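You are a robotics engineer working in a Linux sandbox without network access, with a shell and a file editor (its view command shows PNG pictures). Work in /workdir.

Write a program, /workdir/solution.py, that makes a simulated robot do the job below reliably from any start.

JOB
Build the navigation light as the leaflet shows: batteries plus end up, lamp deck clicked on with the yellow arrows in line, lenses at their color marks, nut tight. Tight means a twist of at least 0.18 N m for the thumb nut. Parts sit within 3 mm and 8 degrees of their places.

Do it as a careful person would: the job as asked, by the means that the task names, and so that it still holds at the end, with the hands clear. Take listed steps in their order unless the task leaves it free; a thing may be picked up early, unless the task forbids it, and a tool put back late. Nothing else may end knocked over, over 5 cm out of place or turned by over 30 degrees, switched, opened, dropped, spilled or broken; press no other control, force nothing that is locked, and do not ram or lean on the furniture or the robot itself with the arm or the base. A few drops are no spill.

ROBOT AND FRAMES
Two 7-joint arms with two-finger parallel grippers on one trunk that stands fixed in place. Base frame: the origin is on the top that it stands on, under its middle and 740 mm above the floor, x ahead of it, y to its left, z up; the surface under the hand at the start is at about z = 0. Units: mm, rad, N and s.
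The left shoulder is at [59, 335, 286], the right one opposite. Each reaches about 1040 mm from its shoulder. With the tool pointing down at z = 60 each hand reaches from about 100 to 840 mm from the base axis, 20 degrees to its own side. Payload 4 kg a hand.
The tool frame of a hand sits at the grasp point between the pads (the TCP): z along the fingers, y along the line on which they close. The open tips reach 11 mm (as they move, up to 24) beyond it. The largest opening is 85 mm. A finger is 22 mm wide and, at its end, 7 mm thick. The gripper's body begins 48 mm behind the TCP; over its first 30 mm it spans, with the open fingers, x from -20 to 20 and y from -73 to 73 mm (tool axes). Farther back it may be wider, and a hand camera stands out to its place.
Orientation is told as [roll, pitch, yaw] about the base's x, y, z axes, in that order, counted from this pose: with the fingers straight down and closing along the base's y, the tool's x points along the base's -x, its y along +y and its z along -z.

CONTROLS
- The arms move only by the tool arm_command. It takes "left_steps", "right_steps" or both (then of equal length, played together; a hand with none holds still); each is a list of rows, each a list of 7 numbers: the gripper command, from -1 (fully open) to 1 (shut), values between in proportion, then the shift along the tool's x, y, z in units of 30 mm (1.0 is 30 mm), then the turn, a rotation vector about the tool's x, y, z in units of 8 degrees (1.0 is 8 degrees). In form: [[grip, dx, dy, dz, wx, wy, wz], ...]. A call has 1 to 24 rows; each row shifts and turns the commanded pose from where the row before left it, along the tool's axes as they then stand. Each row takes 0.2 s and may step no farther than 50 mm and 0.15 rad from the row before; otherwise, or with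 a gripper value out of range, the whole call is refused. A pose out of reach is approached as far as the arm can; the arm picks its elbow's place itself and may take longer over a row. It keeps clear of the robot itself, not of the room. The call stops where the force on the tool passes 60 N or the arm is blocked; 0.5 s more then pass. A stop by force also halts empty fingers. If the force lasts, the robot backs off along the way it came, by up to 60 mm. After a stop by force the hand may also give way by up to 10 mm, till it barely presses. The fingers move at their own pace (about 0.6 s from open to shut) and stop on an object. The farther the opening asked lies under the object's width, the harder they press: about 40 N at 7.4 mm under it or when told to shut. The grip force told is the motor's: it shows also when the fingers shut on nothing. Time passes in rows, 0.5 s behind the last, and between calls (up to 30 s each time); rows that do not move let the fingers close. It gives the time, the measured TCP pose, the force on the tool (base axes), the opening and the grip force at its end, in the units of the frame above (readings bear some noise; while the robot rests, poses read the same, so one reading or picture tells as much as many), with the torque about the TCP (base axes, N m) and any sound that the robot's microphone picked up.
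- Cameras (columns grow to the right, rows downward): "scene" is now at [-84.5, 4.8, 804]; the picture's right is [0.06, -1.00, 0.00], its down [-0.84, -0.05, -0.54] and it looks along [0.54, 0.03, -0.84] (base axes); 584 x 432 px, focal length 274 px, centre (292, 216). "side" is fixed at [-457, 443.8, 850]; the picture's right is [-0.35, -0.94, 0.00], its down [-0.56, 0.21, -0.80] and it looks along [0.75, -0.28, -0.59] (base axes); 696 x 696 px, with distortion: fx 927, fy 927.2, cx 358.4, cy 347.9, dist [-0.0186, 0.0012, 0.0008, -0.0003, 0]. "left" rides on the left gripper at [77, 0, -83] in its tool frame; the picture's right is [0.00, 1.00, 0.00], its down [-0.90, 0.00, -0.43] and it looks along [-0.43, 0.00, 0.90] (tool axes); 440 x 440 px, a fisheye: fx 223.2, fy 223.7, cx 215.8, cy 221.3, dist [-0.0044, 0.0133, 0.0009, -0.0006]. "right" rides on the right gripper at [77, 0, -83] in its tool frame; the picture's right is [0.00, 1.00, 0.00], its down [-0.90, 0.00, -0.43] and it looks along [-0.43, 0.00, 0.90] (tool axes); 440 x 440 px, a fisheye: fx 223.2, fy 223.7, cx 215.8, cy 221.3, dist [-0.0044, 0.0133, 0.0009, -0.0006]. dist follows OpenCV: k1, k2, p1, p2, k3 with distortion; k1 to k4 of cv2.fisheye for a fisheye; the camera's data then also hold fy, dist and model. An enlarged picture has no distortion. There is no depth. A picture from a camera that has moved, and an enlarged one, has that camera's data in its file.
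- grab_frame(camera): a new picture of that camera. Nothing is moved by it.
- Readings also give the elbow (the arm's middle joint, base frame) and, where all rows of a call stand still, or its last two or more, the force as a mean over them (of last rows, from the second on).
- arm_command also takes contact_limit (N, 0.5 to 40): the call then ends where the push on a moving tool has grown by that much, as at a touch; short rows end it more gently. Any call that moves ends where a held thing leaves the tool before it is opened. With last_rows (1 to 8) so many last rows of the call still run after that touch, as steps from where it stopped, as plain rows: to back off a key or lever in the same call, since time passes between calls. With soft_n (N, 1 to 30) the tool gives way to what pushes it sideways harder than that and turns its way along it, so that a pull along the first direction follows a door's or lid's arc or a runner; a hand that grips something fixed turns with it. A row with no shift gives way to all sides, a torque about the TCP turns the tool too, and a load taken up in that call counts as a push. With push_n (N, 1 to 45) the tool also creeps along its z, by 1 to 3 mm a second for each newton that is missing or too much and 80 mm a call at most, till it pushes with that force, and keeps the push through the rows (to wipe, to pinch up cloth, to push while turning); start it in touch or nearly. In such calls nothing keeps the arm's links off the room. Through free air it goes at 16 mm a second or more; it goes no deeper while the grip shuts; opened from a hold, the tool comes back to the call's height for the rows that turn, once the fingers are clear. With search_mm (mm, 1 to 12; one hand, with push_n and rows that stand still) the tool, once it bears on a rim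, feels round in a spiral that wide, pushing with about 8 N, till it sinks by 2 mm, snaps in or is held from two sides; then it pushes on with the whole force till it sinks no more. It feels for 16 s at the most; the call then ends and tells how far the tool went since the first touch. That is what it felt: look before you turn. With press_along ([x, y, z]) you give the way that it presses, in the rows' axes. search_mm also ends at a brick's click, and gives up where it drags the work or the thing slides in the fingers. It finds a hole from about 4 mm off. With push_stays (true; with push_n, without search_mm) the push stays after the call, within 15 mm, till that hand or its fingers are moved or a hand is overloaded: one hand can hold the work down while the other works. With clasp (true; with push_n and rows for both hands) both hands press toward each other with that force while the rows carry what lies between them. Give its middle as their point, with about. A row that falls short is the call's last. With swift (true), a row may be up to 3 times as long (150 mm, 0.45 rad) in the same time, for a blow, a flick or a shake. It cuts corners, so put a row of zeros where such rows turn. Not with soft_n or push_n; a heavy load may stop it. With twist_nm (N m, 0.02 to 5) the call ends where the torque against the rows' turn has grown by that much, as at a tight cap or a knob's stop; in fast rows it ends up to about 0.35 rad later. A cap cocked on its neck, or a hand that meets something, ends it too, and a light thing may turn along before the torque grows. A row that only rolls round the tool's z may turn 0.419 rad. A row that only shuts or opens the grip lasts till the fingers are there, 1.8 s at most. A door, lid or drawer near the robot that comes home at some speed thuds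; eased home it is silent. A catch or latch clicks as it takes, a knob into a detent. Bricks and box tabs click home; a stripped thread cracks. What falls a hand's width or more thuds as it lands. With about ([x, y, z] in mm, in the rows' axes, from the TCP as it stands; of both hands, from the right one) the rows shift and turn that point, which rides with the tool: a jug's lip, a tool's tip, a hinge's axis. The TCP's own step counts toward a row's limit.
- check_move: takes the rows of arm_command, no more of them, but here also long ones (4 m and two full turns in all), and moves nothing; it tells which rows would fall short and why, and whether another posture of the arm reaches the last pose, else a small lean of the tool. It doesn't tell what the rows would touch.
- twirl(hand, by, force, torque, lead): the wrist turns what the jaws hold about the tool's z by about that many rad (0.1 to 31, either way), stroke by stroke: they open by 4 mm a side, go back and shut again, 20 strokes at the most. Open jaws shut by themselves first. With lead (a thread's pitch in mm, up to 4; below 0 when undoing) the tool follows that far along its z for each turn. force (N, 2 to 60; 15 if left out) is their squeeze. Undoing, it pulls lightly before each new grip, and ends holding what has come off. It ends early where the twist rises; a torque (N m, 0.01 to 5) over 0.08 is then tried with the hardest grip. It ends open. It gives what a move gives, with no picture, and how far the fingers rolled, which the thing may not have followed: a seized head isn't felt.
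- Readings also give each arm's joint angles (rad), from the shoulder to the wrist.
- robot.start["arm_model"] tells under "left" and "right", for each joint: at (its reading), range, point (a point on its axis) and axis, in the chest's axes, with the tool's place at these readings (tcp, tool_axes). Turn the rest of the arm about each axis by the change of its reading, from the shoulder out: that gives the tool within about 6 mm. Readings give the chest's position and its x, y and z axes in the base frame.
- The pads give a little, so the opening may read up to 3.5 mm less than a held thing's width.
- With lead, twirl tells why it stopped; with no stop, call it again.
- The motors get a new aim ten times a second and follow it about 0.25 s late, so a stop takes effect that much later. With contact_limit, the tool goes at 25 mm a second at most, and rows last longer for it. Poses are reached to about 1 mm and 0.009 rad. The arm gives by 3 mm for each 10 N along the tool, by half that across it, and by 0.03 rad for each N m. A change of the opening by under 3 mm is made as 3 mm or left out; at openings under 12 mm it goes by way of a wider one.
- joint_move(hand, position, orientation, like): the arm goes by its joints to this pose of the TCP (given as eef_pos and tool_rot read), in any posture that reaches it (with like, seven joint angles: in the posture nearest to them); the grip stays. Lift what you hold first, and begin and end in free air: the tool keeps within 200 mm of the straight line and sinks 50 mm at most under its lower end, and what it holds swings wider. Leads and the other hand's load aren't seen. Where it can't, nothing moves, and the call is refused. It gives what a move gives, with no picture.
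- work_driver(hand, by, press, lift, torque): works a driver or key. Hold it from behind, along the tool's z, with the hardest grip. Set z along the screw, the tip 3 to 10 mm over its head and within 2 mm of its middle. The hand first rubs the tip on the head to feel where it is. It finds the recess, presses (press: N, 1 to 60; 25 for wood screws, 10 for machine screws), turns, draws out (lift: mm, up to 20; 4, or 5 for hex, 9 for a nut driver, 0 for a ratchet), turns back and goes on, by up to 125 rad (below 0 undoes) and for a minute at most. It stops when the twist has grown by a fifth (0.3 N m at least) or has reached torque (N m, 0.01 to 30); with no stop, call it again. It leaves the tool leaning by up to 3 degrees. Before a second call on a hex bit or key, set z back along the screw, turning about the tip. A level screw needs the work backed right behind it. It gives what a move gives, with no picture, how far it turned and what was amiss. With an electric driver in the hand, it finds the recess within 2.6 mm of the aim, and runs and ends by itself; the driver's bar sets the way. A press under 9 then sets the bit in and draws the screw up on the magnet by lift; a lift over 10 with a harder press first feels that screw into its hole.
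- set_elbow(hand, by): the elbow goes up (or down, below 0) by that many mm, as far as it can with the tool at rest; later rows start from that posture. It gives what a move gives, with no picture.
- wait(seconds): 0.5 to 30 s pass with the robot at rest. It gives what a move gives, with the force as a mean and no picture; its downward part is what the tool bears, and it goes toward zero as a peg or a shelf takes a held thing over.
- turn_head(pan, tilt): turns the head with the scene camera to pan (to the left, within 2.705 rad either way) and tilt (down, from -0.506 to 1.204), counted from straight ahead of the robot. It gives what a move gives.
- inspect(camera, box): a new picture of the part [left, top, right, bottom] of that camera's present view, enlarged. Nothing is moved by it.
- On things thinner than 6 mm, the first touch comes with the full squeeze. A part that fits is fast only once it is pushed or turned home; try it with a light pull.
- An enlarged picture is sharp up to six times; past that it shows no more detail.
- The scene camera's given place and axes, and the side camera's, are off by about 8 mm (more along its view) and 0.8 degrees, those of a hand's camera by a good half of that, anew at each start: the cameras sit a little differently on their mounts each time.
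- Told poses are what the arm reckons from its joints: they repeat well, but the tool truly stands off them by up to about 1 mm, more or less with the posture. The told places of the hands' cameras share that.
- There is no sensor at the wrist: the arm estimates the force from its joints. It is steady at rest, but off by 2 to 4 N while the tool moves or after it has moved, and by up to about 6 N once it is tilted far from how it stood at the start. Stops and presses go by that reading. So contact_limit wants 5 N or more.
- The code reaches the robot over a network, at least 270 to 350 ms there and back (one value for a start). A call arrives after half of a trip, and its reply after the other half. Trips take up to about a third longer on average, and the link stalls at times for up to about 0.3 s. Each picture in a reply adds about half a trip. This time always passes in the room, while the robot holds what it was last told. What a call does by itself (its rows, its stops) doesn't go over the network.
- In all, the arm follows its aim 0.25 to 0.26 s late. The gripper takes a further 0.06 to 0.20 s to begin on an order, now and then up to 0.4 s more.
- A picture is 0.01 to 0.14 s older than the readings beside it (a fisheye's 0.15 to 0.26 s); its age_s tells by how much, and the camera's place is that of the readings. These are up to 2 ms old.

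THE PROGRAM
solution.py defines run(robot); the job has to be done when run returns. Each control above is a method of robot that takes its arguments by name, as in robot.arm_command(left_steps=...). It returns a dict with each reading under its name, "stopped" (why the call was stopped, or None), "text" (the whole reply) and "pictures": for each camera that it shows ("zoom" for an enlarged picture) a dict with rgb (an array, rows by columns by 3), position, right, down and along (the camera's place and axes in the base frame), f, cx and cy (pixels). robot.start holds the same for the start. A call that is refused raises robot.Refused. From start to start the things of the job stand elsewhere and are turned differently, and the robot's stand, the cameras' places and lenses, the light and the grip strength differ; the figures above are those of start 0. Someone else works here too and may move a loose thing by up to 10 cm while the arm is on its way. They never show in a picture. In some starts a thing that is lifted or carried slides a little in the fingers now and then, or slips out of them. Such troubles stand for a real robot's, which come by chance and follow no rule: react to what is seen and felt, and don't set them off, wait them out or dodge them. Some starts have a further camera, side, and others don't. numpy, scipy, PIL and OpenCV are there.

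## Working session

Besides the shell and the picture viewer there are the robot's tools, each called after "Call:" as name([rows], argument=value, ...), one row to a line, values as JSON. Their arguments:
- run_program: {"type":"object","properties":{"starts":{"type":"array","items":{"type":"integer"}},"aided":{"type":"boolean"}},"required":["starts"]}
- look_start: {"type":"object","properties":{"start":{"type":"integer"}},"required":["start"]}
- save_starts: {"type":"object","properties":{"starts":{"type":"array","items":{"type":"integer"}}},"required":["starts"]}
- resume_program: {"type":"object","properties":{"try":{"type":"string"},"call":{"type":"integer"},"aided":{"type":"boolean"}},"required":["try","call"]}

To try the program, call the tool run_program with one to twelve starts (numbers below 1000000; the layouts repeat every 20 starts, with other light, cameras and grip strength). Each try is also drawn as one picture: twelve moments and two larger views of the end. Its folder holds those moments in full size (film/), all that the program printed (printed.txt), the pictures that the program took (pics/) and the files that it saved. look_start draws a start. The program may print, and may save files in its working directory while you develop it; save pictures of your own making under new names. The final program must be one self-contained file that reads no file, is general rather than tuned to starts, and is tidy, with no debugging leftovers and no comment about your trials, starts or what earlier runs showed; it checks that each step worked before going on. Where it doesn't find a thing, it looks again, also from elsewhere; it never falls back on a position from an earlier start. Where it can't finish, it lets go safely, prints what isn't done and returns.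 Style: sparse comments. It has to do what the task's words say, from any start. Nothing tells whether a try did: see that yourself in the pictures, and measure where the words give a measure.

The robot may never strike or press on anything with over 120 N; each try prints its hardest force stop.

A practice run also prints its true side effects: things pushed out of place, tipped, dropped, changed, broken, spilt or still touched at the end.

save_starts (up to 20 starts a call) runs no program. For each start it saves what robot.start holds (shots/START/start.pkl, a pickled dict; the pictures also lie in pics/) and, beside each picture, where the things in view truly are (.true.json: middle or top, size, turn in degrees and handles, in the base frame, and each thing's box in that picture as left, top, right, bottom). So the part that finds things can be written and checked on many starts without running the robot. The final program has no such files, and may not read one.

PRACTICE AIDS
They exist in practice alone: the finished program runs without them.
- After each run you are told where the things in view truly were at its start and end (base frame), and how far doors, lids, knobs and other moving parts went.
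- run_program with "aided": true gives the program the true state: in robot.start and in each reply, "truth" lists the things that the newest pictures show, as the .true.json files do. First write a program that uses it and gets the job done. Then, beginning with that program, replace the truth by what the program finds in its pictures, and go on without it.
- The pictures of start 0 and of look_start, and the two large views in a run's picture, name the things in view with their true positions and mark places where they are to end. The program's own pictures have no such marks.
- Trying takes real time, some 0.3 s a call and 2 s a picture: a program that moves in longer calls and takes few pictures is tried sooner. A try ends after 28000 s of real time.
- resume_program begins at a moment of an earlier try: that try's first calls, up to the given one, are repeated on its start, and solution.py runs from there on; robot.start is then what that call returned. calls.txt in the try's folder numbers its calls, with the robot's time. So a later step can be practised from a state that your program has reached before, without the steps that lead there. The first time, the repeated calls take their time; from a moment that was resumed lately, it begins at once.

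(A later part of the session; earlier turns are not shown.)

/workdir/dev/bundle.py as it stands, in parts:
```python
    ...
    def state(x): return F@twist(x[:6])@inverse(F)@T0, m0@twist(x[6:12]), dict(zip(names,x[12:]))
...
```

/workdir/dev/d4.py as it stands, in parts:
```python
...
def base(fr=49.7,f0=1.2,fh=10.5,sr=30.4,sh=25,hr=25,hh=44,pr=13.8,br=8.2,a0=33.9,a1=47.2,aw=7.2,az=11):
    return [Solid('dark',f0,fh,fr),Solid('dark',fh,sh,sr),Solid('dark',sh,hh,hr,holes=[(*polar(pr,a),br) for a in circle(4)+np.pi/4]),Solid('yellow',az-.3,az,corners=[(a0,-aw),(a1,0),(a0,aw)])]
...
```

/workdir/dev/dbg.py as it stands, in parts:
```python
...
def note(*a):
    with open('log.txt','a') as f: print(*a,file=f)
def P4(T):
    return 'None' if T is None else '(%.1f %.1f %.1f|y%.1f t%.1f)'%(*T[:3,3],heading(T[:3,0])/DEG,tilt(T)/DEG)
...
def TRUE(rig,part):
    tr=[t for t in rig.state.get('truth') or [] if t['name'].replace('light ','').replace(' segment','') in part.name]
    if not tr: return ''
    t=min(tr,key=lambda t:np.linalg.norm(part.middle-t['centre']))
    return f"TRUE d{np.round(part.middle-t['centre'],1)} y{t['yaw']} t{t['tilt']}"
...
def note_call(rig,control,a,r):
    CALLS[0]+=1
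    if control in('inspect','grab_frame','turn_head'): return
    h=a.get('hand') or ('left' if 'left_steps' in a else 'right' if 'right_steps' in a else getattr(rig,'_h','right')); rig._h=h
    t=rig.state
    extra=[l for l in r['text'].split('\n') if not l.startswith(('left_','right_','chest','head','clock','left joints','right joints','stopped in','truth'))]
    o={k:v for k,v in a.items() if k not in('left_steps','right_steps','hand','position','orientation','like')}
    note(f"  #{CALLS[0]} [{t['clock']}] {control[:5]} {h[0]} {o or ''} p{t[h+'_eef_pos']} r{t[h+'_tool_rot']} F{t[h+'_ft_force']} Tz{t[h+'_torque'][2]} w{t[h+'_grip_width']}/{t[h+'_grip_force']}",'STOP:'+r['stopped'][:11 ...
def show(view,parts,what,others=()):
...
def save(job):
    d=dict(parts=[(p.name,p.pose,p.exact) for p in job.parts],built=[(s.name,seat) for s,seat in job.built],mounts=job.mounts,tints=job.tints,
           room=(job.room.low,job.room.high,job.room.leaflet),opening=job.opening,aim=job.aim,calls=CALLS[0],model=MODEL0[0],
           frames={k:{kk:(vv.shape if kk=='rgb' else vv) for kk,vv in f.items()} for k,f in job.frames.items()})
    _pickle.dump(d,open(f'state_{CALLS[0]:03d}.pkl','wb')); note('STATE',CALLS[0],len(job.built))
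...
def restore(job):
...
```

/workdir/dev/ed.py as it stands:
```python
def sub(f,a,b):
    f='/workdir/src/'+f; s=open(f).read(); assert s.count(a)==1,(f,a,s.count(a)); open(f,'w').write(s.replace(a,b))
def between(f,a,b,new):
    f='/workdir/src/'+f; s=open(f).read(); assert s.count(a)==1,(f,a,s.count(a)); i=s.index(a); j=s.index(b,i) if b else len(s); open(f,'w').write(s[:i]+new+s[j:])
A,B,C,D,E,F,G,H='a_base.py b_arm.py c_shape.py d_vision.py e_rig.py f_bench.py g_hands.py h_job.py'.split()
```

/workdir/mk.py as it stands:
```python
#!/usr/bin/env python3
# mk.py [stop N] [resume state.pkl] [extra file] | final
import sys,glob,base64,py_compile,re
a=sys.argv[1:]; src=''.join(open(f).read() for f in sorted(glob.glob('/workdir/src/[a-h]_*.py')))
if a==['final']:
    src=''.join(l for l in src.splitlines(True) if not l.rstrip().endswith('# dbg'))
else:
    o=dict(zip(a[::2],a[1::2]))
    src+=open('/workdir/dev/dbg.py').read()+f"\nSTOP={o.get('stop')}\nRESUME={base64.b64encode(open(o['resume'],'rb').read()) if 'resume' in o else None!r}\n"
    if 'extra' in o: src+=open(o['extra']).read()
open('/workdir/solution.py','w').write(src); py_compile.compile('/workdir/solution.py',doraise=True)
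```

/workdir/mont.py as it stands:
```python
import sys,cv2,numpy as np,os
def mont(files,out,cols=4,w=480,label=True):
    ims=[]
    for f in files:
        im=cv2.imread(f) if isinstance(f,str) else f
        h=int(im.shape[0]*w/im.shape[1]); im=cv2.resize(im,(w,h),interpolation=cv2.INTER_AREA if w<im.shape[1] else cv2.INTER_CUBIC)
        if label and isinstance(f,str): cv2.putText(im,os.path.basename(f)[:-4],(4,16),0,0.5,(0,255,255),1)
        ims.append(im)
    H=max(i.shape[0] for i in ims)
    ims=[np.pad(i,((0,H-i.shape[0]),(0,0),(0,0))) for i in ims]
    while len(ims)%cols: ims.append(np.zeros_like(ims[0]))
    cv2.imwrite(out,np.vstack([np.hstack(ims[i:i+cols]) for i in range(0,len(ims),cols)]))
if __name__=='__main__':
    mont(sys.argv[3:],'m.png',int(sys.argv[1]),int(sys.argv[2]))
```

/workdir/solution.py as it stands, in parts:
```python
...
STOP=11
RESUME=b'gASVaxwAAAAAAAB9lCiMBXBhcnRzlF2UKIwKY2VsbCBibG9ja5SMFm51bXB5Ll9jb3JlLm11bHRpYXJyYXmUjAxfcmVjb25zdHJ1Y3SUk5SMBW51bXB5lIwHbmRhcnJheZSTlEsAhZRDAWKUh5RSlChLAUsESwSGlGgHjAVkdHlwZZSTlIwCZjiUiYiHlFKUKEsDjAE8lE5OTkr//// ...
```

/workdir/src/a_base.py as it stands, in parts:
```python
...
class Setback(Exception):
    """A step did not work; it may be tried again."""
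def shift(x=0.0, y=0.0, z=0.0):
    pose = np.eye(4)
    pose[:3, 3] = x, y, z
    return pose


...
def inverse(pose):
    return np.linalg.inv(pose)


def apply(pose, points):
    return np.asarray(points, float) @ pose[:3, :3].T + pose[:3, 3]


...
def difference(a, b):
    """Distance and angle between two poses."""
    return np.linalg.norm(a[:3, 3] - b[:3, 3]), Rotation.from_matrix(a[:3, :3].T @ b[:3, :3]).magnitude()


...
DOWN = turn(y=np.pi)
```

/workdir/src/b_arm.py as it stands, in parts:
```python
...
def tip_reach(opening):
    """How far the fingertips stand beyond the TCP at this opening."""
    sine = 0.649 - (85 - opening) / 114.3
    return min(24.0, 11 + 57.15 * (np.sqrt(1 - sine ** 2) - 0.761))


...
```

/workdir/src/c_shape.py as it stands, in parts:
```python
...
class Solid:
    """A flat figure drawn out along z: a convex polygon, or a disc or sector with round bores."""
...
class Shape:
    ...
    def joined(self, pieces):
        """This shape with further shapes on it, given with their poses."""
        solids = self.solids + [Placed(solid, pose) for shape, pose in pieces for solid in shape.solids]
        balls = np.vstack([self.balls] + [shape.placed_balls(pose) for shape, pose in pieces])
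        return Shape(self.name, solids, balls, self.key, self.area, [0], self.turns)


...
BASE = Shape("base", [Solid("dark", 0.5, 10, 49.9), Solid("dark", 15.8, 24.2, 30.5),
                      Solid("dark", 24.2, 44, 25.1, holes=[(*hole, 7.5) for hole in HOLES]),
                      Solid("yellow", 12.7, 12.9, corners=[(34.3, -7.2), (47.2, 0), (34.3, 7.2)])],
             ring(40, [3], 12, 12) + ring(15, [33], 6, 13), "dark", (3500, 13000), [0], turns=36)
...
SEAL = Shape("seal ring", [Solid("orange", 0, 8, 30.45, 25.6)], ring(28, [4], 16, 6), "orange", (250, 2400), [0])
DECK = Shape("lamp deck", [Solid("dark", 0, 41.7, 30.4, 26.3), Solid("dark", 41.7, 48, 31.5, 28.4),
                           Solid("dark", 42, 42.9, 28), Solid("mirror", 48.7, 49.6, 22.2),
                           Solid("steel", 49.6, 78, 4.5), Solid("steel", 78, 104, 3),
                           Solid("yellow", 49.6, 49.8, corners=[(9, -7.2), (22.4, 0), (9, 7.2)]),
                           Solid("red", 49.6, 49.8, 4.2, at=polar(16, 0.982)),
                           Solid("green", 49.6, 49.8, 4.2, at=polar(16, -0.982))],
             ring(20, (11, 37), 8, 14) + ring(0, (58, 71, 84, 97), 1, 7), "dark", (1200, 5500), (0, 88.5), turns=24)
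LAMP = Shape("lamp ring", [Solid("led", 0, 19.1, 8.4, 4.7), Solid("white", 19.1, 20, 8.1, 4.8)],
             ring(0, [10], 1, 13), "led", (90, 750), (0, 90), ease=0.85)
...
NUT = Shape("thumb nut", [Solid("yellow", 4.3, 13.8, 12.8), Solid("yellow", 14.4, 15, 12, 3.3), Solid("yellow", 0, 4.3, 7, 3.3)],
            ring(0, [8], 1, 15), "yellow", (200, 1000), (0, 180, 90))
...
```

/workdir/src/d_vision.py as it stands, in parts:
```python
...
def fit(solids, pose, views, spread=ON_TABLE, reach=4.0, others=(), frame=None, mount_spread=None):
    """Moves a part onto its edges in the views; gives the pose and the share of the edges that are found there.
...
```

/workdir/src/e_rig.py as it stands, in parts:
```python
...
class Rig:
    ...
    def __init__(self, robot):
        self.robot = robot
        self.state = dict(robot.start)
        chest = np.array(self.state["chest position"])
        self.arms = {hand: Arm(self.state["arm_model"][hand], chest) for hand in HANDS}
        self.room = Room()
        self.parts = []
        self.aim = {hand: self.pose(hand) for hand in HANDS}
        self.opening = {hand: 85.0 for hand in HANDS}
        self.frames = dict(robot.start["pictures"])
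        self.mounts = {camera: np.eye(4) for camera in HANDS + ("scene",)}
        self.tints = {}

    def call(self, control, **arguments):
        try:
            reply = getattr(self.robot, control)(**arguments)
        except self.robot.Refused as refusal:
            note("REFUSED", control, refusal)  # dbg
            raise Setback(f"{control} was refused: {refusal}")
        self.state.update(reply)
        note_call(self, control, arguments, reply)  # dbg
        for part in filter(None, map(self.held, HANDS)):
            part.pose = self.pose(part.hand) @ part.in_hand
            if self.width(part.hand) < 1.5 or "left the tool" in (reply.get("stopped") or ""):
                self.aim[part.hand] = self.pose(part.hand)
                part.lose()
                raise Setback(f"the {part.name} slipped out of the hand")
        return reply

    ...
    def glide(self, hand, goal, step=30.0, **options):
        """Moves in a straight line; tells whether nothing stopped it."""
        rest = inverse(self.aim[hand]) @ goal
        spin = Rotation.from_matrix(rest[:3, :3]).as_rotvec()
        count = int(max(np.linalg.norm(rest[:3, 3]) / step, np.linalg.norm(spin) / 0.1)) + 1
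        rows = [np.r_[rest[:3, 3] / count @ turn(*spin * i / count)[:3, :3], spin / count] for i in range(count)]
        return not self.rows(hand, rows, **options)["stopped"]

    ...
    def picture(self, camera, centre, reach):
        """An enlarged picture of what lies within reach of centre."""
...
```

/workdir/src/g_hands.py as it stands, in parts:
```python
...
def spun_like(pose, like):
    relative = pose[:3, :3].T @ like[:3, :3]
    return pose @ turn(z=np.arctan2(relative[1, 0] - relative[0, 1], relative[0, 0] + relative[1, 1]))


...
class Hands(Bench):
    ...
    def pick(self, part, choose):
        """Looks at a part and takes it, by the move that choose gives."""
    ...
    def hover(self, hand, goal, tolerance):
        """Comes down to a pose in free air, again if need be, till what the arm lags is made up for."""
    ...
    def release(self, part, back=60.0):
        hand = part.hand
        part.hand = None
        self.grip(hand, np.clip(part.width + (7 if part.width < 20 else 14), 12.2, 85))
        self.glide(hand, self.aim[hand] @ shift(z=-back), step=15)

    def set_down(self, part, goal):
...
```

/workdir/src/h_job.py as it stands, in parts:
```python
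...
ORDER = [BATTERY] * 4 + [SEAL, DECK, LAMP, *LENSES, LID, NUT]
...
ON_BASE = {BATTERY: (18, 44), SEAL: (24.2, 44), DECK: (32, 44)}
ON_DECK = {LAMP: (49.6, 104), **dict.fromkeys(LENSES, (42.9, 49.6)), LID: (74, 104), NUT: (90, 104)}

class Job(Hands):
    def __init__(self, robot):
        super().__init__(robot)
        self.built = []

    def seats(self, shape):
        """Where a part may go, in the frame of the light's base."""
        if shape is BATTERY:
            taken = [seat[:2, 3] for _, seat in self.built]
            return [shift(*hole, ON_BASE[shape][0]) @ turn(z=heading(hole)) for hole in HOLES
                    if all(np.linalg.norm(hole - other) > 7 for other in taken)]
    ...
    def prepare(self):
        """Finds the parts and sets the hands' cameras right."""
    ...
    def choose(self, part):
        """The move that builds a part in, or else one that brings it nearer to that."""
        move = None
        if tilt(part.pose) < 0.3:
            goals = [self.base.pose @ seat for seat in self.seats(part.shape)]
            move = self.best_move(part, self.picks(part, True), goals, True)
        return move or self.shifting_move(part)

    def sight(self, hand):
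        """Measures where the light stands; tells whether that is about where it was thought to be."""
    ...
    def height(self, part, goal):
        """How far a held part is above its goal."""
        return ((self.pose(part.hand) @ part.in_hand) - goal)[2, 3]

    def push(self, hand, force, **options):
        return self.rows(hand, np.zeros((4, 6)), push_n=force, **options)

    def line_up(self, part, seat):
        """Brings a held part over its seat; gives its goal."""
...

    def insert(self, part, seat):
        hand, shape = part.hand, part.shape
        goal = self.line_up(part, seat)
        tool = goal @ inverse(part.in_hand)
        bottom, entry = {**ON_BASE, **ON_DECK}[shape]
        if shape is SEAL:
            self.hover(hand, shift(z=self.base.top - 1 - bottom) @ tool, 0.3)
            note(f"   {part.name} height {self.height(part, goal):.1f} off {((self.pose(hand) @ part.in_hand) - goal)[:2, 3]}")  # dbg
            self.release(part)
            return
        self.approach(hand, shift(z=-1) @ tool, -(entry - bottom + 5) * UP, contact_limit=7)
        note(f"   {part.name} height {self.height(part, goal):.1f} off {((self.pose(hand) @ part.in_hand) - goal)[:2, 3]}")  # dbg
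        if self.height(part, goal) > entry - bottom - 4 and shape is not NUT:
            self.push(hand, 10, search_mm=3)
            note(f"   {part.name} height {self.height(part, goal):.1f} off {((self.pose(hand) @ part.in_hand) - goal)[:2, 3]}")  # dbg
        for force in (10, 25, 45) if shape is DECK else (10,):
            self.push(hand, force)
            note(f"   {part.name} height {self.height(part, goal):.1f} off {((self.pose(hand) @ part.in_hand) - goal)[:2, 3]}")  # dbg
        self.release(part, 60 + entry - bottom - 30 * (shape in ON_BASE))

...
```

```bash
cd /workdir/dev; python - <<'X'
from ed import *
sub(C,'[Solid("led", 0, 19.1, 8.4, 4.7), Solid("white", 19.1, 20, 8.1, 4.8)]','[Solid("led", 0, 19.1, 9.1, 5), Solid("white", 19.1, 19.7, 8.9, 5.3)]')
sub(E,'''        note_call(self, control''','''        self.heard += [line for line in reply["text"].splitlines() if line.startswith("heard")]
        note_call(self, control''')
sub(E,'''        self.tints = {}
''','''        self.tints = {}
        self.heard = []
''')
between(H,'    def insert(self, part, seat):',None,'''    def lower(self, part, goal):
        """Lets a held part down into its seat, feeling for it if need be; gives the height that is left."""
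        hand, tool = part.hand, goal @ inverse(part.in_hand)
        bottom, entry = LEVELS[part.shape]
        self.hover(hand, shift(z=entry - bottom + 4) @ tool, 0.45)
        self.glide(hand, shift(z=-self.height(part, goal) - 1) @ self.aim[hand], step=5, contact_limit=7)
        note(f"   {part.name} height {self.height(part, goal):.1f} off {((self.pose(hand) @ part.in_hand) - goal)[:2, 3]}")  # dbg
        if part.shape is not NUT:
            self.push(hand, 10)
            note(f"   {part.name} height {self.height(part, goal):.1f} off {((self.pose(hand) @ part.in_hand) - goal)[:2, 3]}")  # dbg
            if self.height(part, goal) > 4:
                self.push(hand, 10, search_mm=2.5)
                note(f"   {part.name} height {self.height(part, goal):.1f} off {((self.pose(hand) @ part.in_hand) - goal)[:2, 3]}")  # dbg
        return self.height(part, goal)

    def drop_seal(self, part, goal):
        """No finger fits between the ring and the batteries, so it is let go just over them."""
        hand = part.hand
        self.hover(hand, shift(z=self.base.top - 1 - goal[2, 3]) @ goal @ inverse(part.in_hand), 0.3)
        self.release(part, 20)
        self.press_seal(hand)

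    def press_seal(self, hand):
        tool = spun_like(self.base.pose, self.pose(hand) @ inverse(DOWN)) @ DOWN @ shift(z=-tip_reach(53))
        self.opening[hand] = 53
        self.glide(hand, shift(z=80) @ tool)
        show(self.picture(hand, apply(self.base.pose, (0, 0, 35)), 45), [], "seal"); note("   seal", [(t['centre'], t['tilt']) for t in self.state.get('truth', []) if 'seal' in t['name'] or 'base' in t['name']])  # dbg
        self.hover(hand, shift(z=60) @ tool, 0.45)
        self.glide(hand, shift(z=-28.5) @ self.aim[hand], step=5, contact_limit=10)
        note("   seal pressed to", self.pose(hand)[2, 3] - tip_reach(53))  # dbg
        self.glide(hand, shift(z=90) @ tool, step=15)

    def click_deck(self, part, goal):
        self.heard.clear()
        self.lower(part, goal)
        for force in (22, 34, 45):
            if not self.heard:
                self.push(part.hand, force)
                note(f"   {part.name} height {self.height(part, goal):.1f} {self.heard}")  # dbg

    def screw_nut(self, part, goal):
        hand = part.hand
        self.lower(part, goal)
        part.hand = None
        for _ in range(4):
            reply = self.call("twirl", hand=hand, by=25, lead=1.0, force=15)
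            self.aim[hand] = self.pose(hand)
            show(self.picture(hand, apply(goal, (0, 0, 5)), 45), [], "nut"); note("   nut", [(t['centre'], t['yaw']) for t in self.state.get('truth', []) if 'nut' in t['name'] or 'base' in t['name'] or 'lid' in t['name']])  # dbg
            if "twist" in reply["text"]:
                break

    def insert(self, part, seat):
        hand, shape = part.hand, part.shape
        goal = self.line_up(part, seat)
        if shape is SEAL:
            return self.drop_seal(part, goal)
        if shape is NUT:
            return self.screw_nut(part, goal)
        if shape is DECK:
            self.click_deck(part, goal)
        else:
            self.lower(part, goal)
        self.release(part, 65)

    def confirm(self, part, seat, hand):
        self.sight(hand)
        shape, goal = part.shape, self.base.pose @ seat
        view = self.picture(hand, apply(goal, shape.centre), shape.size + 14)
        pose, quality = fit(shape.solids, goal, [view], np.array([2, 2, 3, 0.03, 0.03, 0.1]), 4, [self.base.body])
        part.pose = pose
        note(f"   confirm {part.name} q{quality:.2f} {P4(inverse(goal) @ pose)} {TRUE(self, part)}")  # dbg
        show(view, [part], "confirm", [self.base.body])  # dbg

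    def build_in(self, shape):
        for _ in range(6):
            part = min((part for part in self.parts if part.shape is shape),
                       key=lambda part: np.inf if part.pose is None else np.linalg.norm(part.middle - self.base.middle))
            try:
                move = self.pick(part, lambda: self.choose(part))
                if not move.building:
                    self.set_down(part, move.goal)
                    continue
                seat = min(self.seats(shape), key=lambda seat: difference(self.base.pose @ seat, move.goal)[0])
                self.insert(part, seat)
            except Setback as setback:
                note("SETBACK", setback)  # dbg
                if part.hand:
                    raise
                continue
            self.confirm(part, seat, move.hand)
            self.parts.remove(part)
            self.built.append((shape, seat))
            self.base.shape = BASE.joined(self.built)
            return
        raise Setback("gave up")


def run(robot):
    warnings.simplefilter("ignore")
    job = Job(robot)
    job.prepare() if not RESUME else restore(job)  # dbg
    for shape in ORDER[len(job.built):STOP]:
        save(job)  # dbg
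        job.build_in(shape)
    save(job)  # dbg
''')
sub(H,'''

class Job''','''LEVELS = {**ON_BASE, **ON_DECK}


class Job''')
X
cd ..; ./mk.py
```

```text
(no output)
```

Call:
run_program(starts=[29,27], aided=true)

```text
start 29: the program crashed; ended at 306 s after 199 calls; force stops 0; side effects: nl seal is still touched; picture: runs/022_start29/film.png
truly, at the start (base frame, mm): light base middle [379.0, 75.0, 22.0], turned 91.0 degrees; battery middle [335.0, 155.0, 25.0], turned -97.0 degrees; battery middle [463.0, 159.0, 25.0], turned 157.0 degrees; battery middle [194.0, 458.0, 25.0], turned 136.0 degrees; battery middle [490.0, -49.0, 25.0], turned -95.0 degrees; seal ring middle [336.0, -76.0, 4.0], turned 98.0 degrees; lamp ring middle [435.0, -35.0, 10.0], turned -23.0 degrees; lens segment middle [289.0, 386.0, 18.0], turned 51.0 degrees; lens segment middle [283.0, 251.0, 18.0], turned -123.0 degrees; lens segment middle [446.0, 488.0, 18.0], turned -1.0 degrees; lid middle [437.0, -119.0, 8.0], turned -76.0 degrees; lamp deck middle [220.0, 28.0, 32.0], turned -134.0 degrees; thumb nut middle [515.0, -162.0, 8.0], turned -99.0 degrees; cell block middle [420.0, 268.0, 9.0], turned -90.0 degrees; navigation light leaflet middle [627.0, 166.0, 133.0], turned -87.0 degrees
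truly, at the end (base frame, mm): light base middle [379.0, 75.0, 22.0], turned 91.0 degrees; battery middle [390.0, 85.0, 43.0], turned -110.0 degrees; battery middle [370.0, 65.0, 43.0], turned 139.0 degrees; battery middle [370.0, 85.0, 43.0], turned 97.0 degrees; battery middle [390.0, 65.0, 43.0], turned 134.0 degrees; seal ring middle [328.0, 131.0, 94.0], turned 100.0 degrees; lamp ring middle [435.0, -35.0, 10.0], turned -23.0 degrees; lens segment middle [289.0, 386.0, 18.0], turned 51.0 degrees; lens segment middle [283.0, 251.0, 18.0], turned -123.0 degrees; lens segment middle [446.0, 488.0, 18.0], turned -1.0 degrees; lid middle [437.0, -119.0, 8.0], turned -76.0 degrees; lamp deck middle [220.0, 28.0, 32.0], turned -134.0 degrees; thumb nut middle [515.0, -162.0, 8.0], turned -99.0 degrees; cell block middle [420.0, 268.0, 9.0], turned -90.0 degrees; navigation light leaflet middle [627.0, 166.0, 133.0], turned -87.0 degrees
Traceback (most recent call last):
  File "solution.py", line 1599, in run
    job.build_in(shape)
    ~~~~~~~~~~~~^^^^^^^
  File "solution.py", line 1579, in build_in
    self.insert(part, seat)
    ~~~~~~~~~~~^^^^^^^^^^^^
  File "solution.py", line 1549, in insert
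    goal = self.line_up(part, seat)
  File "solution.py", line 1489, in line_up
    raise Setback(f"the {part.name} has shifted in the fingers")
<run_path>.Setback: the seal ring has shifted in the fingers

start 27: the program crashed; ended at 461 s after 272 calls; force stops 0; side effects: nl lamp is still touched; picture: runs/022_start27/film.png
truly, at the start (base frame, mm): light base middle [317.0, 42.0, 22.0], turned 87.0 degrees; battery middle [364.0, 434.0, 25.0], turned -17.0 degrees; battery middle [434.0, 20.0, 25.0], turned 26.0 degrees; battery middle [483.0, 344.0, 25.0], turned 12.0 degrees; battery middle [194.0, 89.0, 25.0], turned 107.0 degrees; seal ring middle [222.0, 216.0, 4.0], turned -58.0 degrees; lamp ring middle [276.0, -334.0, 10.0], turned 146.0 degrees; lens segment middle [221.0, 29.0, 18.0], turned 52.0 degrees; lens segment middle [455.0, 134.0, 18.0], turned 59.0 degrees; lens segment middle [93.0, 110.0, 18.0], turned 160.0 degrees; lid middle [297.0, -88.0, 8.0], turned 33.0 degrees; lamp deck middle [147.0, -67.0, 32.0], turned -45.0 degrees; thumb nut middle [374.0, -196.0, 8.0], turned -86.0 degrees; cell block middle [370.0, 218.0, 9.0], turned -90.0 degrees; navigation light leaflet middle [601.0, 26.0, 133.0], turned -90.0 degrees
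truly, at the end (base frame, mm): light base middle [316.0, 43.0, 22.0], turned 87.0 degrees; battery middle [326.0, 32.0, 43.0], turned -147.0 degrees; battery middle [306.0, 34.0, 43.0], turned 48.0 degrees; battery middle [307.0, 53.0, 43.0], turned -155.0 degrees; battery middle [326.0, 53.0, 43.0], turned 69.0 degrees; seal ring middle [317.0, 43.0, 28.0], turned -58.0 degrees; lamp ring middle [303.0, -12.0, 168.0], turned -137.0 degrees; lens segment middle [221.0, 29.0, 18.0], turned 52.0 degrees; lens segment middle [455.0, 134.0, 18.0], turned 59.0 degrees; lens segment middle [93.0, 110.0, 18.0], turned 160.0 degrees; lid middle [297.0, -88.0, 8.0], turned 33.0 degrees; lamp deck middle [316.0, 43.0, 84.0], turned 87.0 degrees; thumb nut middle [374.0, -196.0, 8.0], turned -86.0 degrees; cell block middle [370.0, 218.0, 9.0], turned -90.0 degrees; navigation light leaflet middle [601.0, 26.0, 133.0], turned -90.0 degrees
Traceback (most recent call last):
  File "solution.py", line 1599, in run
    job.build_in(shape)
    ~~~~~~~~~~~~^^^^^^^
  File "solution.py", line 1579, in build_in
    self.insert(part, seat)
    ~~~~~~~~~~~^^^^^^^^^^^^
  File "solution.py", line 1549, in insert
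    goal = self.line_up(part, seat)
  File "solution.py", line 1489, in line_up
    raise Setback(f"the {part.name} has shifted in the fingers")
<run_path>.Setback: the lamp ring has shifted in the fingers
```

```bash
cd /workdir; for s in 29 27; do L=runs/022_start$s/log.txt; echo == $s; grep -v '^  #' $L | sed -n '/pick seal/,$p' | cut -c1-170; grep -E 'grip batt|SETBACK|search' $L | cut -c1-150; done;  python mont.py 4 400 $(ls runs/022_start29/o*grip.jpg | tail -1) $(ls runs/022_start27/o*grip.jpg | tail -1) runs/022_start27/o*seal.jpg $(ls runs/022_start29/o*measure.jpg | tail -2| head -1)
```

```text
== 29
pick seal ring left True cost 0.11 tool (353.5 -70.1 26.5|y130.0 t0.0) goal (378.6 74.5 24.2|y-178.8 t0.0)
   measure seal ring 0.86 (335.2 -77.0 -0.0|y-0.0 t0.0) was (333.9 -86.6 -0.0|y0.0 t0.0) TRUE d[ -2.1 -10.6  -0. ] y98.0 t0
   measure base 0.78 (378.8 73.9 -0.0|y-178.8 t0.0) was (378.6 74.5 -0.0|y-178.8 t0.0) TRUE d[-0.4 -0.5 12.2] y91.0 t0
   grip seal ring q0.14 [0.0 0.0 0.0|0.0 -0.0 -0.0] loose q0.16 [1.3 0.0 -1.4|-0.0 0.4 -0.8] TRUE d[ 0.3  1.5 -0.4] y100.0 t0
SETBACK the seal ring has shifted in the fingers
search base None
search battery None
   grip battery q0.82 [-0.1 -0.1 -0.1|-0.1 -0.3 0.1] loose q0.81 [-0.0 -0.0 -0.1|-0.2 -0.4 1.0] TRUE d[-0.7 -1.6 -0.3] y-111.0 t1
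   grip battery q0.82 [0.1 0.2 0.2|-0.1 -0.3 0.2] loose q0.89 [0.2 0.1 -0.1|-0.2 -0.1 3.4] TRUE d[-1.  -0.5 -0.5] y143.0 t1
   grip battery q0.41 [0.2 0.0 0.4|-0.0 -0.0 -0.0] loose q0.80 [1.0 0.3 0.6|-0.2 -0.4 -6.7] TRUE d[-0.8  0.7 -0.6] y141.0 t1
   grip battery q0.86 [0.1 0.1 0.1|-0.0 -0.1 0.0] loose q0.87 [0.2 0.2 -0.0|-0.0 -0.7 -0.3] TRUE d[-1.9 -1.1 -0.1] y136.0 t0
   grip battery q0.66 [0.1 0.3 0.1|-0.1 -0.0 0.2] loose q0.82 [-0.0 0.3 0.7|0.0 0.0 5.5] TRUE d[-0.5  0.3 -0. ] y92.0 t1
SETBACK the seal ring has shifted in the fingers
== 27
pick seal ring right True cost 1.20 tool (256.4 211.3 26.5|y-110.0 t0.0) goal (315.8 43.2 24.2|y178.1 t0.0)
   measure seal ring 0.87 (221.4 215.9 -0.0|y0.0 t0.0) was (232.3 220.0 0.0|y0.0 t0.0) TRUE d[10.4  4.   0. ] y-58.0 t0
   measure base 0.86 (316.7 42.8 -0.0|y177.6 t0.0) was (315.8 43.2 -0.0|y178.1 t0.0) TRUE d[-1.2  1.2 12.2] y87.0 t0
   grip seal ring q0.64 [0.2 -0.3 -0.2|0.1 -0.2 0.4] loose q0.89 [0.8 -0.3 -2.2|0.0 -1.6 1.2] TRUE d[1.4 0.2 0.1] y-59.0 t0
   seal [([317.0, 42.0, 22.0], 0), ([316.0, 42.0, 41.0], 16)]
   seal pressed to 46.57505416382715
   measure base 0.71 (317.1 42.7 -0.0|y177.8 t0.0) was (316.7 42.8 -0.0|y177.6 t0.0) TRUE d[-0.3  0.8 12.2] y87.0 t0
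   confirm seal ring q0.32 (0.1 2.8 5.5|y0.0 t0.1) TRUE d[ 0.8 -2.  -7.3] y-57.0 t14
STATE 214 5
pick lamp deck left False cost 4.54 tool (176.5 -52.9 37.4|y37.4 t34.5) goal (220.0 -210.0 0.0|y0.0 t0.0)
   measure lamp deck 0.68 (187.8 -33.6 30.4|y-142.2 t88.5) was (198.8 -35.8 30.4|y-142.6 t88.5) TRUE d[10.5 -0.4 -0.2] y-45.0 t89
   grip lamp deck q0.31 [0.0 0.0 0.1|0.0 -0.1 0.2] loose q0.57 [1.5 0.7 0.2|0.1 0.2 -0.3] TRUE d[ 0.3  0.3 -1.1] y11.0 t1
pick lamp deck left True cost 0.91 tool (220.0 -210.0 74.8|y-179.5 t0.0) goal (317.1 42.7 32.0|y177.8 t0.0)
   measure lamp deck 0.88 (220.3 -209.4 -0.0|y100.6 t0.0) was (220.0 -210.0 0.0|y20.5 t0.0) TRUE d[-1.  1.  0.] y11.0 t0
pick lamp deck left True cost 0.67 tool (220.3 -209.4 74.8|y-159.4 t0.0) goal (317.1 42.7 32.0|y177.8 t0.0)
   measure lamp deck 0.85 (220.6 -209.6 -0.0|y100.5 t0.0) was (220.3 -209.4 -0.0|y100.6 t0.0) TRUE d[-0.7  1.6 -0. ] y11.0 t0
   measure base 0.79 (316.3 43.1 -0.0|y177.0 t0.0) was (317.1 42.7 -0.0|y177.8 t0.0) TRUE d[ 0.1  0.7 12.2] y87.0 t0
   grip lamp deck q0.57 [0.1 -0.3 0.1|0.1 0.2 -0.0] loose q0.73 [0.9 -0.5 0.8|-0.1 -1.0 0.0] TRUE d[-0.2  0.6  0.8] y88.0 t0
   lamp deck height 0.9 off [ 0.11 -1.37]
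   lamp deck height 0.7 off [ 0.22 -1.45]
   lamp deck height 0.3 []
   lamp deck height -1.9 ['heard: snap']
   measure base 0.84 (315.7 44.0 -0.0|y177.7 t0.0) was (316.3 43.1 -0.0|y177.0 t0.0) TRUE d[ 0.3  0.1 12.2] y87.0 t0
   confirm lamp deck q0.80 (-0.2 0.7 -0.3|y-0.8 t0.5) TRUE d[-0.4  0.7 -0.3] y87.0 t0
STATE 260 6
pick lamp ring left True cost 0.61 tool (289.1 -338.2 31.0|y180.0 t0.0) goal (315.7 44.0 81.6|y177.7 t0.0)
   measure lamp ring 0.69 (274.6 -333.2 -0.0|y0.0 t0.0) was (289.1 -338.2 -0.0|y-0.0 t0.0) TRUE d[13.2 -4.2 -0.2] y146.0 t0
pick lamp ring left True cost 0.30 tool (274.6 -333.2 31.0|y180.0 t0.0) goal (315.7 44.0 81.6|y177.7 t0.0)
   measure lamp ring 0.69 (274.6 -333.6 -0.0|y0.0 t0.0) was (274.6 -333.2 -0.0|y180.0 t0.0) TRUE d[-1.4  0.8 -0.2] y146.0 t0
   measure base 0.94 (315.6 43.8 -0.0|y176.9 t0.0) was (315.7 44.0 -0.0|y177.7 t0.0) TRUE d[-0.3  1.  46.2] y87.0 t0
   grip lamp ring q0.20 [0.0 0.0 0.1|-0.0 -0.1 -0.0] loose q0.30 [0.9 -0.1 0.4|-0.0 -0.9 0.1] TRUE d[ 0.  -0.6 -0.5] y-137.0 t0
SETBACK the lamp ring has shifted in the fingers
search base None
   grip battery q0.83 [0.3 0.1 0.5|-0.0 0.1 -0.1] loose q0.88 [0.7 0.1 0.5|0.1 -0.6 -2.0] TRUE d[-0.5 -0.1  0.7] y70.0 t0
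   grip battery q0.85 [0.2 0.2 0.3|-0.0 0.0 0.2] loose q0.87 [1.0 0.1 -0.5|0.1 -0.6 2.8] TRUE d[-0.6  0.1 -0.3] y48.0 t0
   grip battery q0.28 [-0.0 -0.1 -0.0|0.0 -0.1 -0.1] loose q0.93 [-2.5 0.0 -0.2|-0.1 -0.5 0.2] TRUE d[ 0.7 -0.8  0.4] y-155.0 t0
SETBACK the battery slipped out of the hand
   grip battery q0.40 [-0.2 -0.1 -0.3|0.1 -0.2 -0.3] loose q0.59 [-1.4 -0.1 0.6|0.0 -1.8 -1.1] TRUE d[-0.6  0.3 -0.7] y-55.0 t1
   grip battery q0.27 [-0.0 0.1 -0.1|-0.0 0.0 -0.1] loose q0.86 [-1.8 0.1 -0.4|-0.2 -0.5 -1.1] TRUE d[-0.2  0.  -0.5] y-142.0 t1
SETBACK the lamp ring has shifted in the fingers
```

View /workdir/m.png

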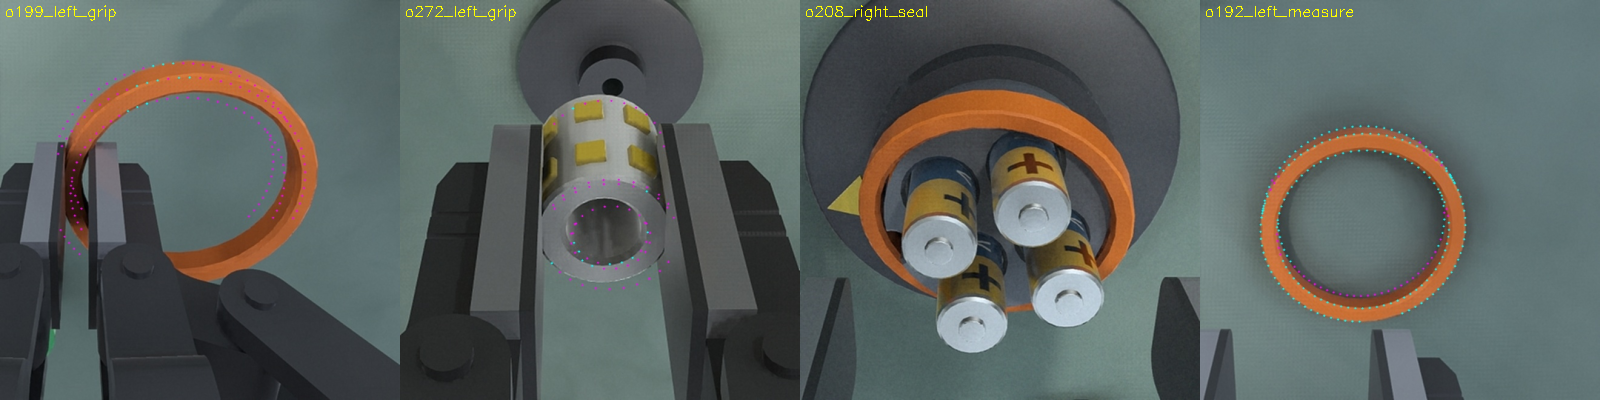

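```bash
cd /workdir; L=runs/022_start27/log.txt; grep -E 'calibr|pick batt|grip batt|SETB|height|confirm|search|measure batt' $L | cut -c1-175 | head -48; grep -B7 -A1 'slipped' $L | cut -c1-220; grep -E 'calibr' runs/022_start29/log.txt | cut -c1-200; tail -12 runs/022_start29/log.txt | grep '#' | cut -c1-150
```

```text
search base None
calibrated left q0.87 (316.2 43.0 0.0|y176.9 t0.0) [((0.03), (0.88)), ((0.04), (0.8)), ((0.01), (0.86)), ((0.15), (0.93)), ((0.24), (0.85))] [-4.4  -2.69 -0.22] [-2.34 -1.3   
calibrated right q0.86 (316.7 42.6 0.0|y177.1 t0.0) [((0.13), (0.84)), ((0.12), (0.85)), ((0.16), (0.91)), ((0.1), (0.88)), ((0.21), (0.86))] [-7.14 -2.82  4.53] [-2.41 -0.2  
pick battery right True cost 0.26 tool (205.4 96.4 59.0|y-100.0 t0.0) goal (326.9 51.9 18.0|y42.1 t0.0)
   measure battery 0.96 (193.7 88.9 -0.0|y0.0 t0.0) was (204.3 90.5 0.0|y0.0 t0.0) TRUE d[10.3  1.5  0. ] y107.0 t0
   grip battery q0.83 [0.3 0.1 0.5|-0.0 0.1 -0.1] loose q0.88 [0.7 0.1 0.5|0.1 -0.6 -2.0] TRUE d[-0.5 -0.1  0.7] y70.0 t0
   battery height 0.6 off [-0.28  0.53]
   battery height 0.6 off [-0.18  0.63]
   confirm battery q0.91 (0.5 0.3 0.4|y-0.0 t0.5) TRUE d[-0.4  0.4  0.4] y69.0 t0
pick battery right True cost 0.11 tool (445.0 19.4 59.0|y-160.0 t0.0) goal (306.2 33.3 18.0|y-137.7 t0.0)
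   measure battery 0.85 (434.2 20.2 -0.0|y-0.0 t0.0) was (450.7 21.5 -0.0|y-0.0 t0.0) TRUE d[16.7  1.5 -0. ] y26.0 t0
pick battery right True cost 0.12 tool (428.6 18.1 59.0|y-160.0 t0.0) goal (306.2 33.3 18.0|y-137.7 t0.0)
   measure battery 0.73 (434.5 20.0 -0.0|y-160.0 t0.0) was (434.2 20.2 -0.0|y-160.0 t0.0) TRUE d[ 0.2  0.2 -0. ] y26.0 t0
   grip battery q0.85 [0.2 0.2 0.3|-0.0 0.0 0.2] loose q0.87 [1.0 0.1 -0.5|0.1 -0.6 2.8] TRUE d[-0.6  0.1 -0.3] y48.0 t0
   battery height -0.3 off [ 0.3  -0.47]
   battery height -0.3 off [0.44 0.04]
   confirm battery q0.93 (-0.1 0.0 0.5|y0.0 t0.3) TRUE d[-0.4  0.5  0.5] y48.0 t0
pick battery left True cost 1.32 tool (503.5 347.5 59.0|y-60.0 t0.0) goal (307.3 52.8 18.0|y132.5 t0.0)
   measure battery 0.83 (482.3 344.7 0.0|y-0.0 t0.0) was (500.5 352.7 0.0|y0.0 t0.0) TRUE d[17.5  8.7  0. ] y12.0 t0
pick battery left True cost 0.42 tool (485.3 339.5 59.0|y-60.0 t0.0) goal (307.3 52.8 18.0|y132.5 t0.0)
   measure battery 0.79 (482.6 344.6 0.0|y-60.0 t0.0) was (482.3 344.7 0.0|y-60.0 t0.0) TRUE d[-0.7  0.7  0. ] y12.0 t0
   grip battery q0.28 [-0.0 -0.1 -0.0|0.0 -0.1 -0.1] loose q0.93 [-2.5 0.0 -0.2|-0.1 -0.5 0.2] TRUE d[ 0.7 -0.8  0.4] y-155.0 t0
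   battery height 0.2 off [ 0.35 -0.15]
   battery height 0.1 off [ 0.28 -0.3 ]
   confirm battery q0.70 (-0.4 -0.0 0.1|y-0.0 t0.6) TRUE d[-1.4  1.   0.1] y-155.0 t0
pick battery left True cost 0.25 tool (382.0 439.9 59.0|y140.0 t0.0) goal (325.1 33.3 18.0|y-46.5 t0.0)
   measure battery 1.04 (362.6 435.0 -0.0|y-0.0 t0.0) was (377.4 443.8 0.0|y-0.0 t0.0) TRUE d[13.4  9.8  0. ] y-17.0 t0
pick battery left True cost 0.24 tool (367.2 431.1 59.0|y140.0 t0.0) goal (325.1 33.3 18.0|y-46.5 t0.0)
   measure battery 1.04 (362.8 435.1 -0.0|y-40.0 t0.0) was (362.6 435.0 -0.0|y-40.0 t0.0) TRUE d[-1.4  1.  -0. ] y-17.0 t0
SETBACK the battery slipped out of the hand
pick battery left True cost 0.22 tool (379.4 388.9 59.0|y140.0 t0.0) goal (325.1 33.3 18.0|y-46.5 t0.0)
   measure battery 0.83 (373.4 396.2 6.9|y97.9 t90.0) was (374.8 392.7 0.0|y0.0 t0.0) TRUE d[-4.2 21.7 18. ] y10.0 t90
pick battery left False cost 3.51 tool (382.9 344.1 23.5|y-79.7 t45.0) goal (400.0 -45.0 0.0|y0.0 t0.0)
   measure battery 0.71 (373.5 395.7 6.9|y-82.2 t90.0) was (373.4 396.2 6.9|y10.3 t90.0) TRUE d[-1.1  0.6 -0.1] y10.0 t90
   grip battery q0.40 [-0.2 -0.1 -0.3|0.1 -0.2 -0.3] loose q0.59 [-1.4 -0.1 0.6|0.0 -1.8 -1.1] TRUE d[-0.6  0.3 -0.7] y-55.0 t1
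pick battery left True cost 0.35 tool (404.6 -41.1 59.0|y-139.4 t0.0) goal (325.1 33.3 18.0|y-46.5 t0.0)
   measure battery 0.93 (403.3 -42.6 -0.0|y60.6 t0.0) was (400.0 -45.0 0.0|y60.6 t0.0) TRUE d[-4. -2.  0.] y-55.0 t0
   grip battery q0.27 [-0.0 0.1 -0.1|-0.0 0.0 -0.1] loose q0.86 [-1.8 0.1 -0.4|-0.2 -0.5 -1.1] TRUE d[-0.2  0.  -0.5] y-142.0 t1
   battery height 0.4 off [0.1  0.75]
   battery height 0.4 off [0.29 0.63]
   confirm battery q0.95 (0.5 0.1 0.7|y-0.0 t0.7) TRUE d[-0.6  0.1  0.7] y-145.0 t0
   confirm seal ring q0.32 (0.1 2.8 5.5|y0.0 t0.1) TRUE d[ 0.8 -2.  -7.3] y-57.0 t14
   lamp deck height 0.9 off [ 0.11 -1.37]
   lamp deck height 0.7 off [ 0.22 -1.45]
   lamp deck height 0.3 []
   lamp deck height -1.9 ['heard: snap']
   confirm lamp deck q0.80 (-0.2 0.7 -0.3|y-0.8 t0.5) TRUE d[-0.4  0.7 -0.3] y87.0 t0
SETBACK the lamp ring has shifted in the fingers
  #139 [217.8] arm_c l  p[367.5, 430.6, 143.9] r[0.0, 0.002, 2.442] F[1.9, -0.2, 0.4] Tz0.11 w32.4/0.0  
   measure battery 1.04 (362.8 435.1 -0.0|y-40.0 t0.0) was (362.6 435.0 -0.0|y-40.0 t0.0) TRUE d[-1.4  1.  -0. ] y-17.0 t0
  #141 [219.9] arm_c l  p[367.3, 431.0, 91.1] r[0.002, 0.0, 2.444] F[1.4, 0.3, 1.4] Tz0.13 w32.4/0.1  
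  #142 [222.1] arm_c l {'contact_limit': 9} p[367.6, 431.4, 58.9] r[0.002, 0.0, 2.442] F[0.7, 0.2, 1.3] Tz0.11 w32.4/0.0  
  #143 [223.6] arm_c l  p[367.4, 431.3, 58.8] r[0.002, 0.0, 2.442] F[0.8, 0.2, 1.3] Tz0.11 w14.0/51.8  
  #144 [225.2] arm_c l  p[367.0, 430.7, 131.1] r[0.002, 0.0, 2.444] F[-0.7, 0.6, 0.6] Tz0.0 w14.0/51.4  
  #145 [227.0] joint l  p[379.3, 388.6, 133.3] r[-0.003, -0.004, 2.426] F[0.6, -0.6, 1.8] Tz0.07 w0.0/37.4 STOP:stopped (left hand): the held thing left the tool; the commanded pose is now the measured one stopped (left 
SETBACK the battery slipped out of the hand
pick battery left True cost 0.22 tool (379.4 388.9 59.0|y140.0 t0.0) goal (325.1 33.3 18.0|y-46.5 t0.0)
calibrated left q0.86 (378.6 74.4 -0.0|y-178.8 t0.0) [((0.02), (0.88)), ((0.17), (0.87)), ((0.03), (0.84)), ((0.01), (0.91)), ((0.04), (0.84))] [ 2.16  1.95 -0.08] [-4.08 -0.04 -1.84]
calibrated right q0.83 (379.6 75.1 0.0|y-178.8 t0.0) [((0.13), (0.85)), ((0.23), (0.82)), ((0.1), (0.89)), ((0.25), (0.85)), ((0.04), (0.82))] [-3.24 -5.25  3.75] [ -2.17 -10.46  -5.58]
  #190 [293.6] joint l  p[353.3, -70.1, 111.8] r[-0.002, -0.003, 2.271] F[0.8, 0.3, 0.1] Tz0.15 w20.5/0.0  
  #191 [294.9] arm_c l  p[353.3, -70.4, 111.7] r[0.0, -0.003, 2.271] F[0.9, 0.3, 0.1] Tz0.15 w25.7/0.1  
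  #193 [297.1] arm_c l  p[354.7, -60.5, 58.2] r[0.005, 0.002, 2.264] F[0.9, 0.1, 0.5] Tz0.08 w25.7/0.1  
  #194 [299.4] arm_c l {'contact_limit': 9} p[355.1, -61.2, 25.9] r[0.005, 0.002, 2.264] F[1.3, 3.6, -0.7] Tz0.24 w25.7/0.1  
  #195 [300.8] arm_c l  p[355.1, -60.8, 25.6] r[0.005, 0.002, 2.264] F[1.1, 3.8, -0.7] Tz0.23 w6.8/50.9  
  #196 [302.7] arm_c l  p[355.3, -60.5, 116.9] r[0.005, 0.003, 2.264] F[1.4, 3.6, -1.0] Tz-0.22 w6.8/50.2  
  #197 [305.0] joint l  p[347.7, 149.1, 115.3] r[0.003, 0.002, 2.288] F[0.8, 0.7, -0.8] Tz-0.13 w6.8/50.2  
```

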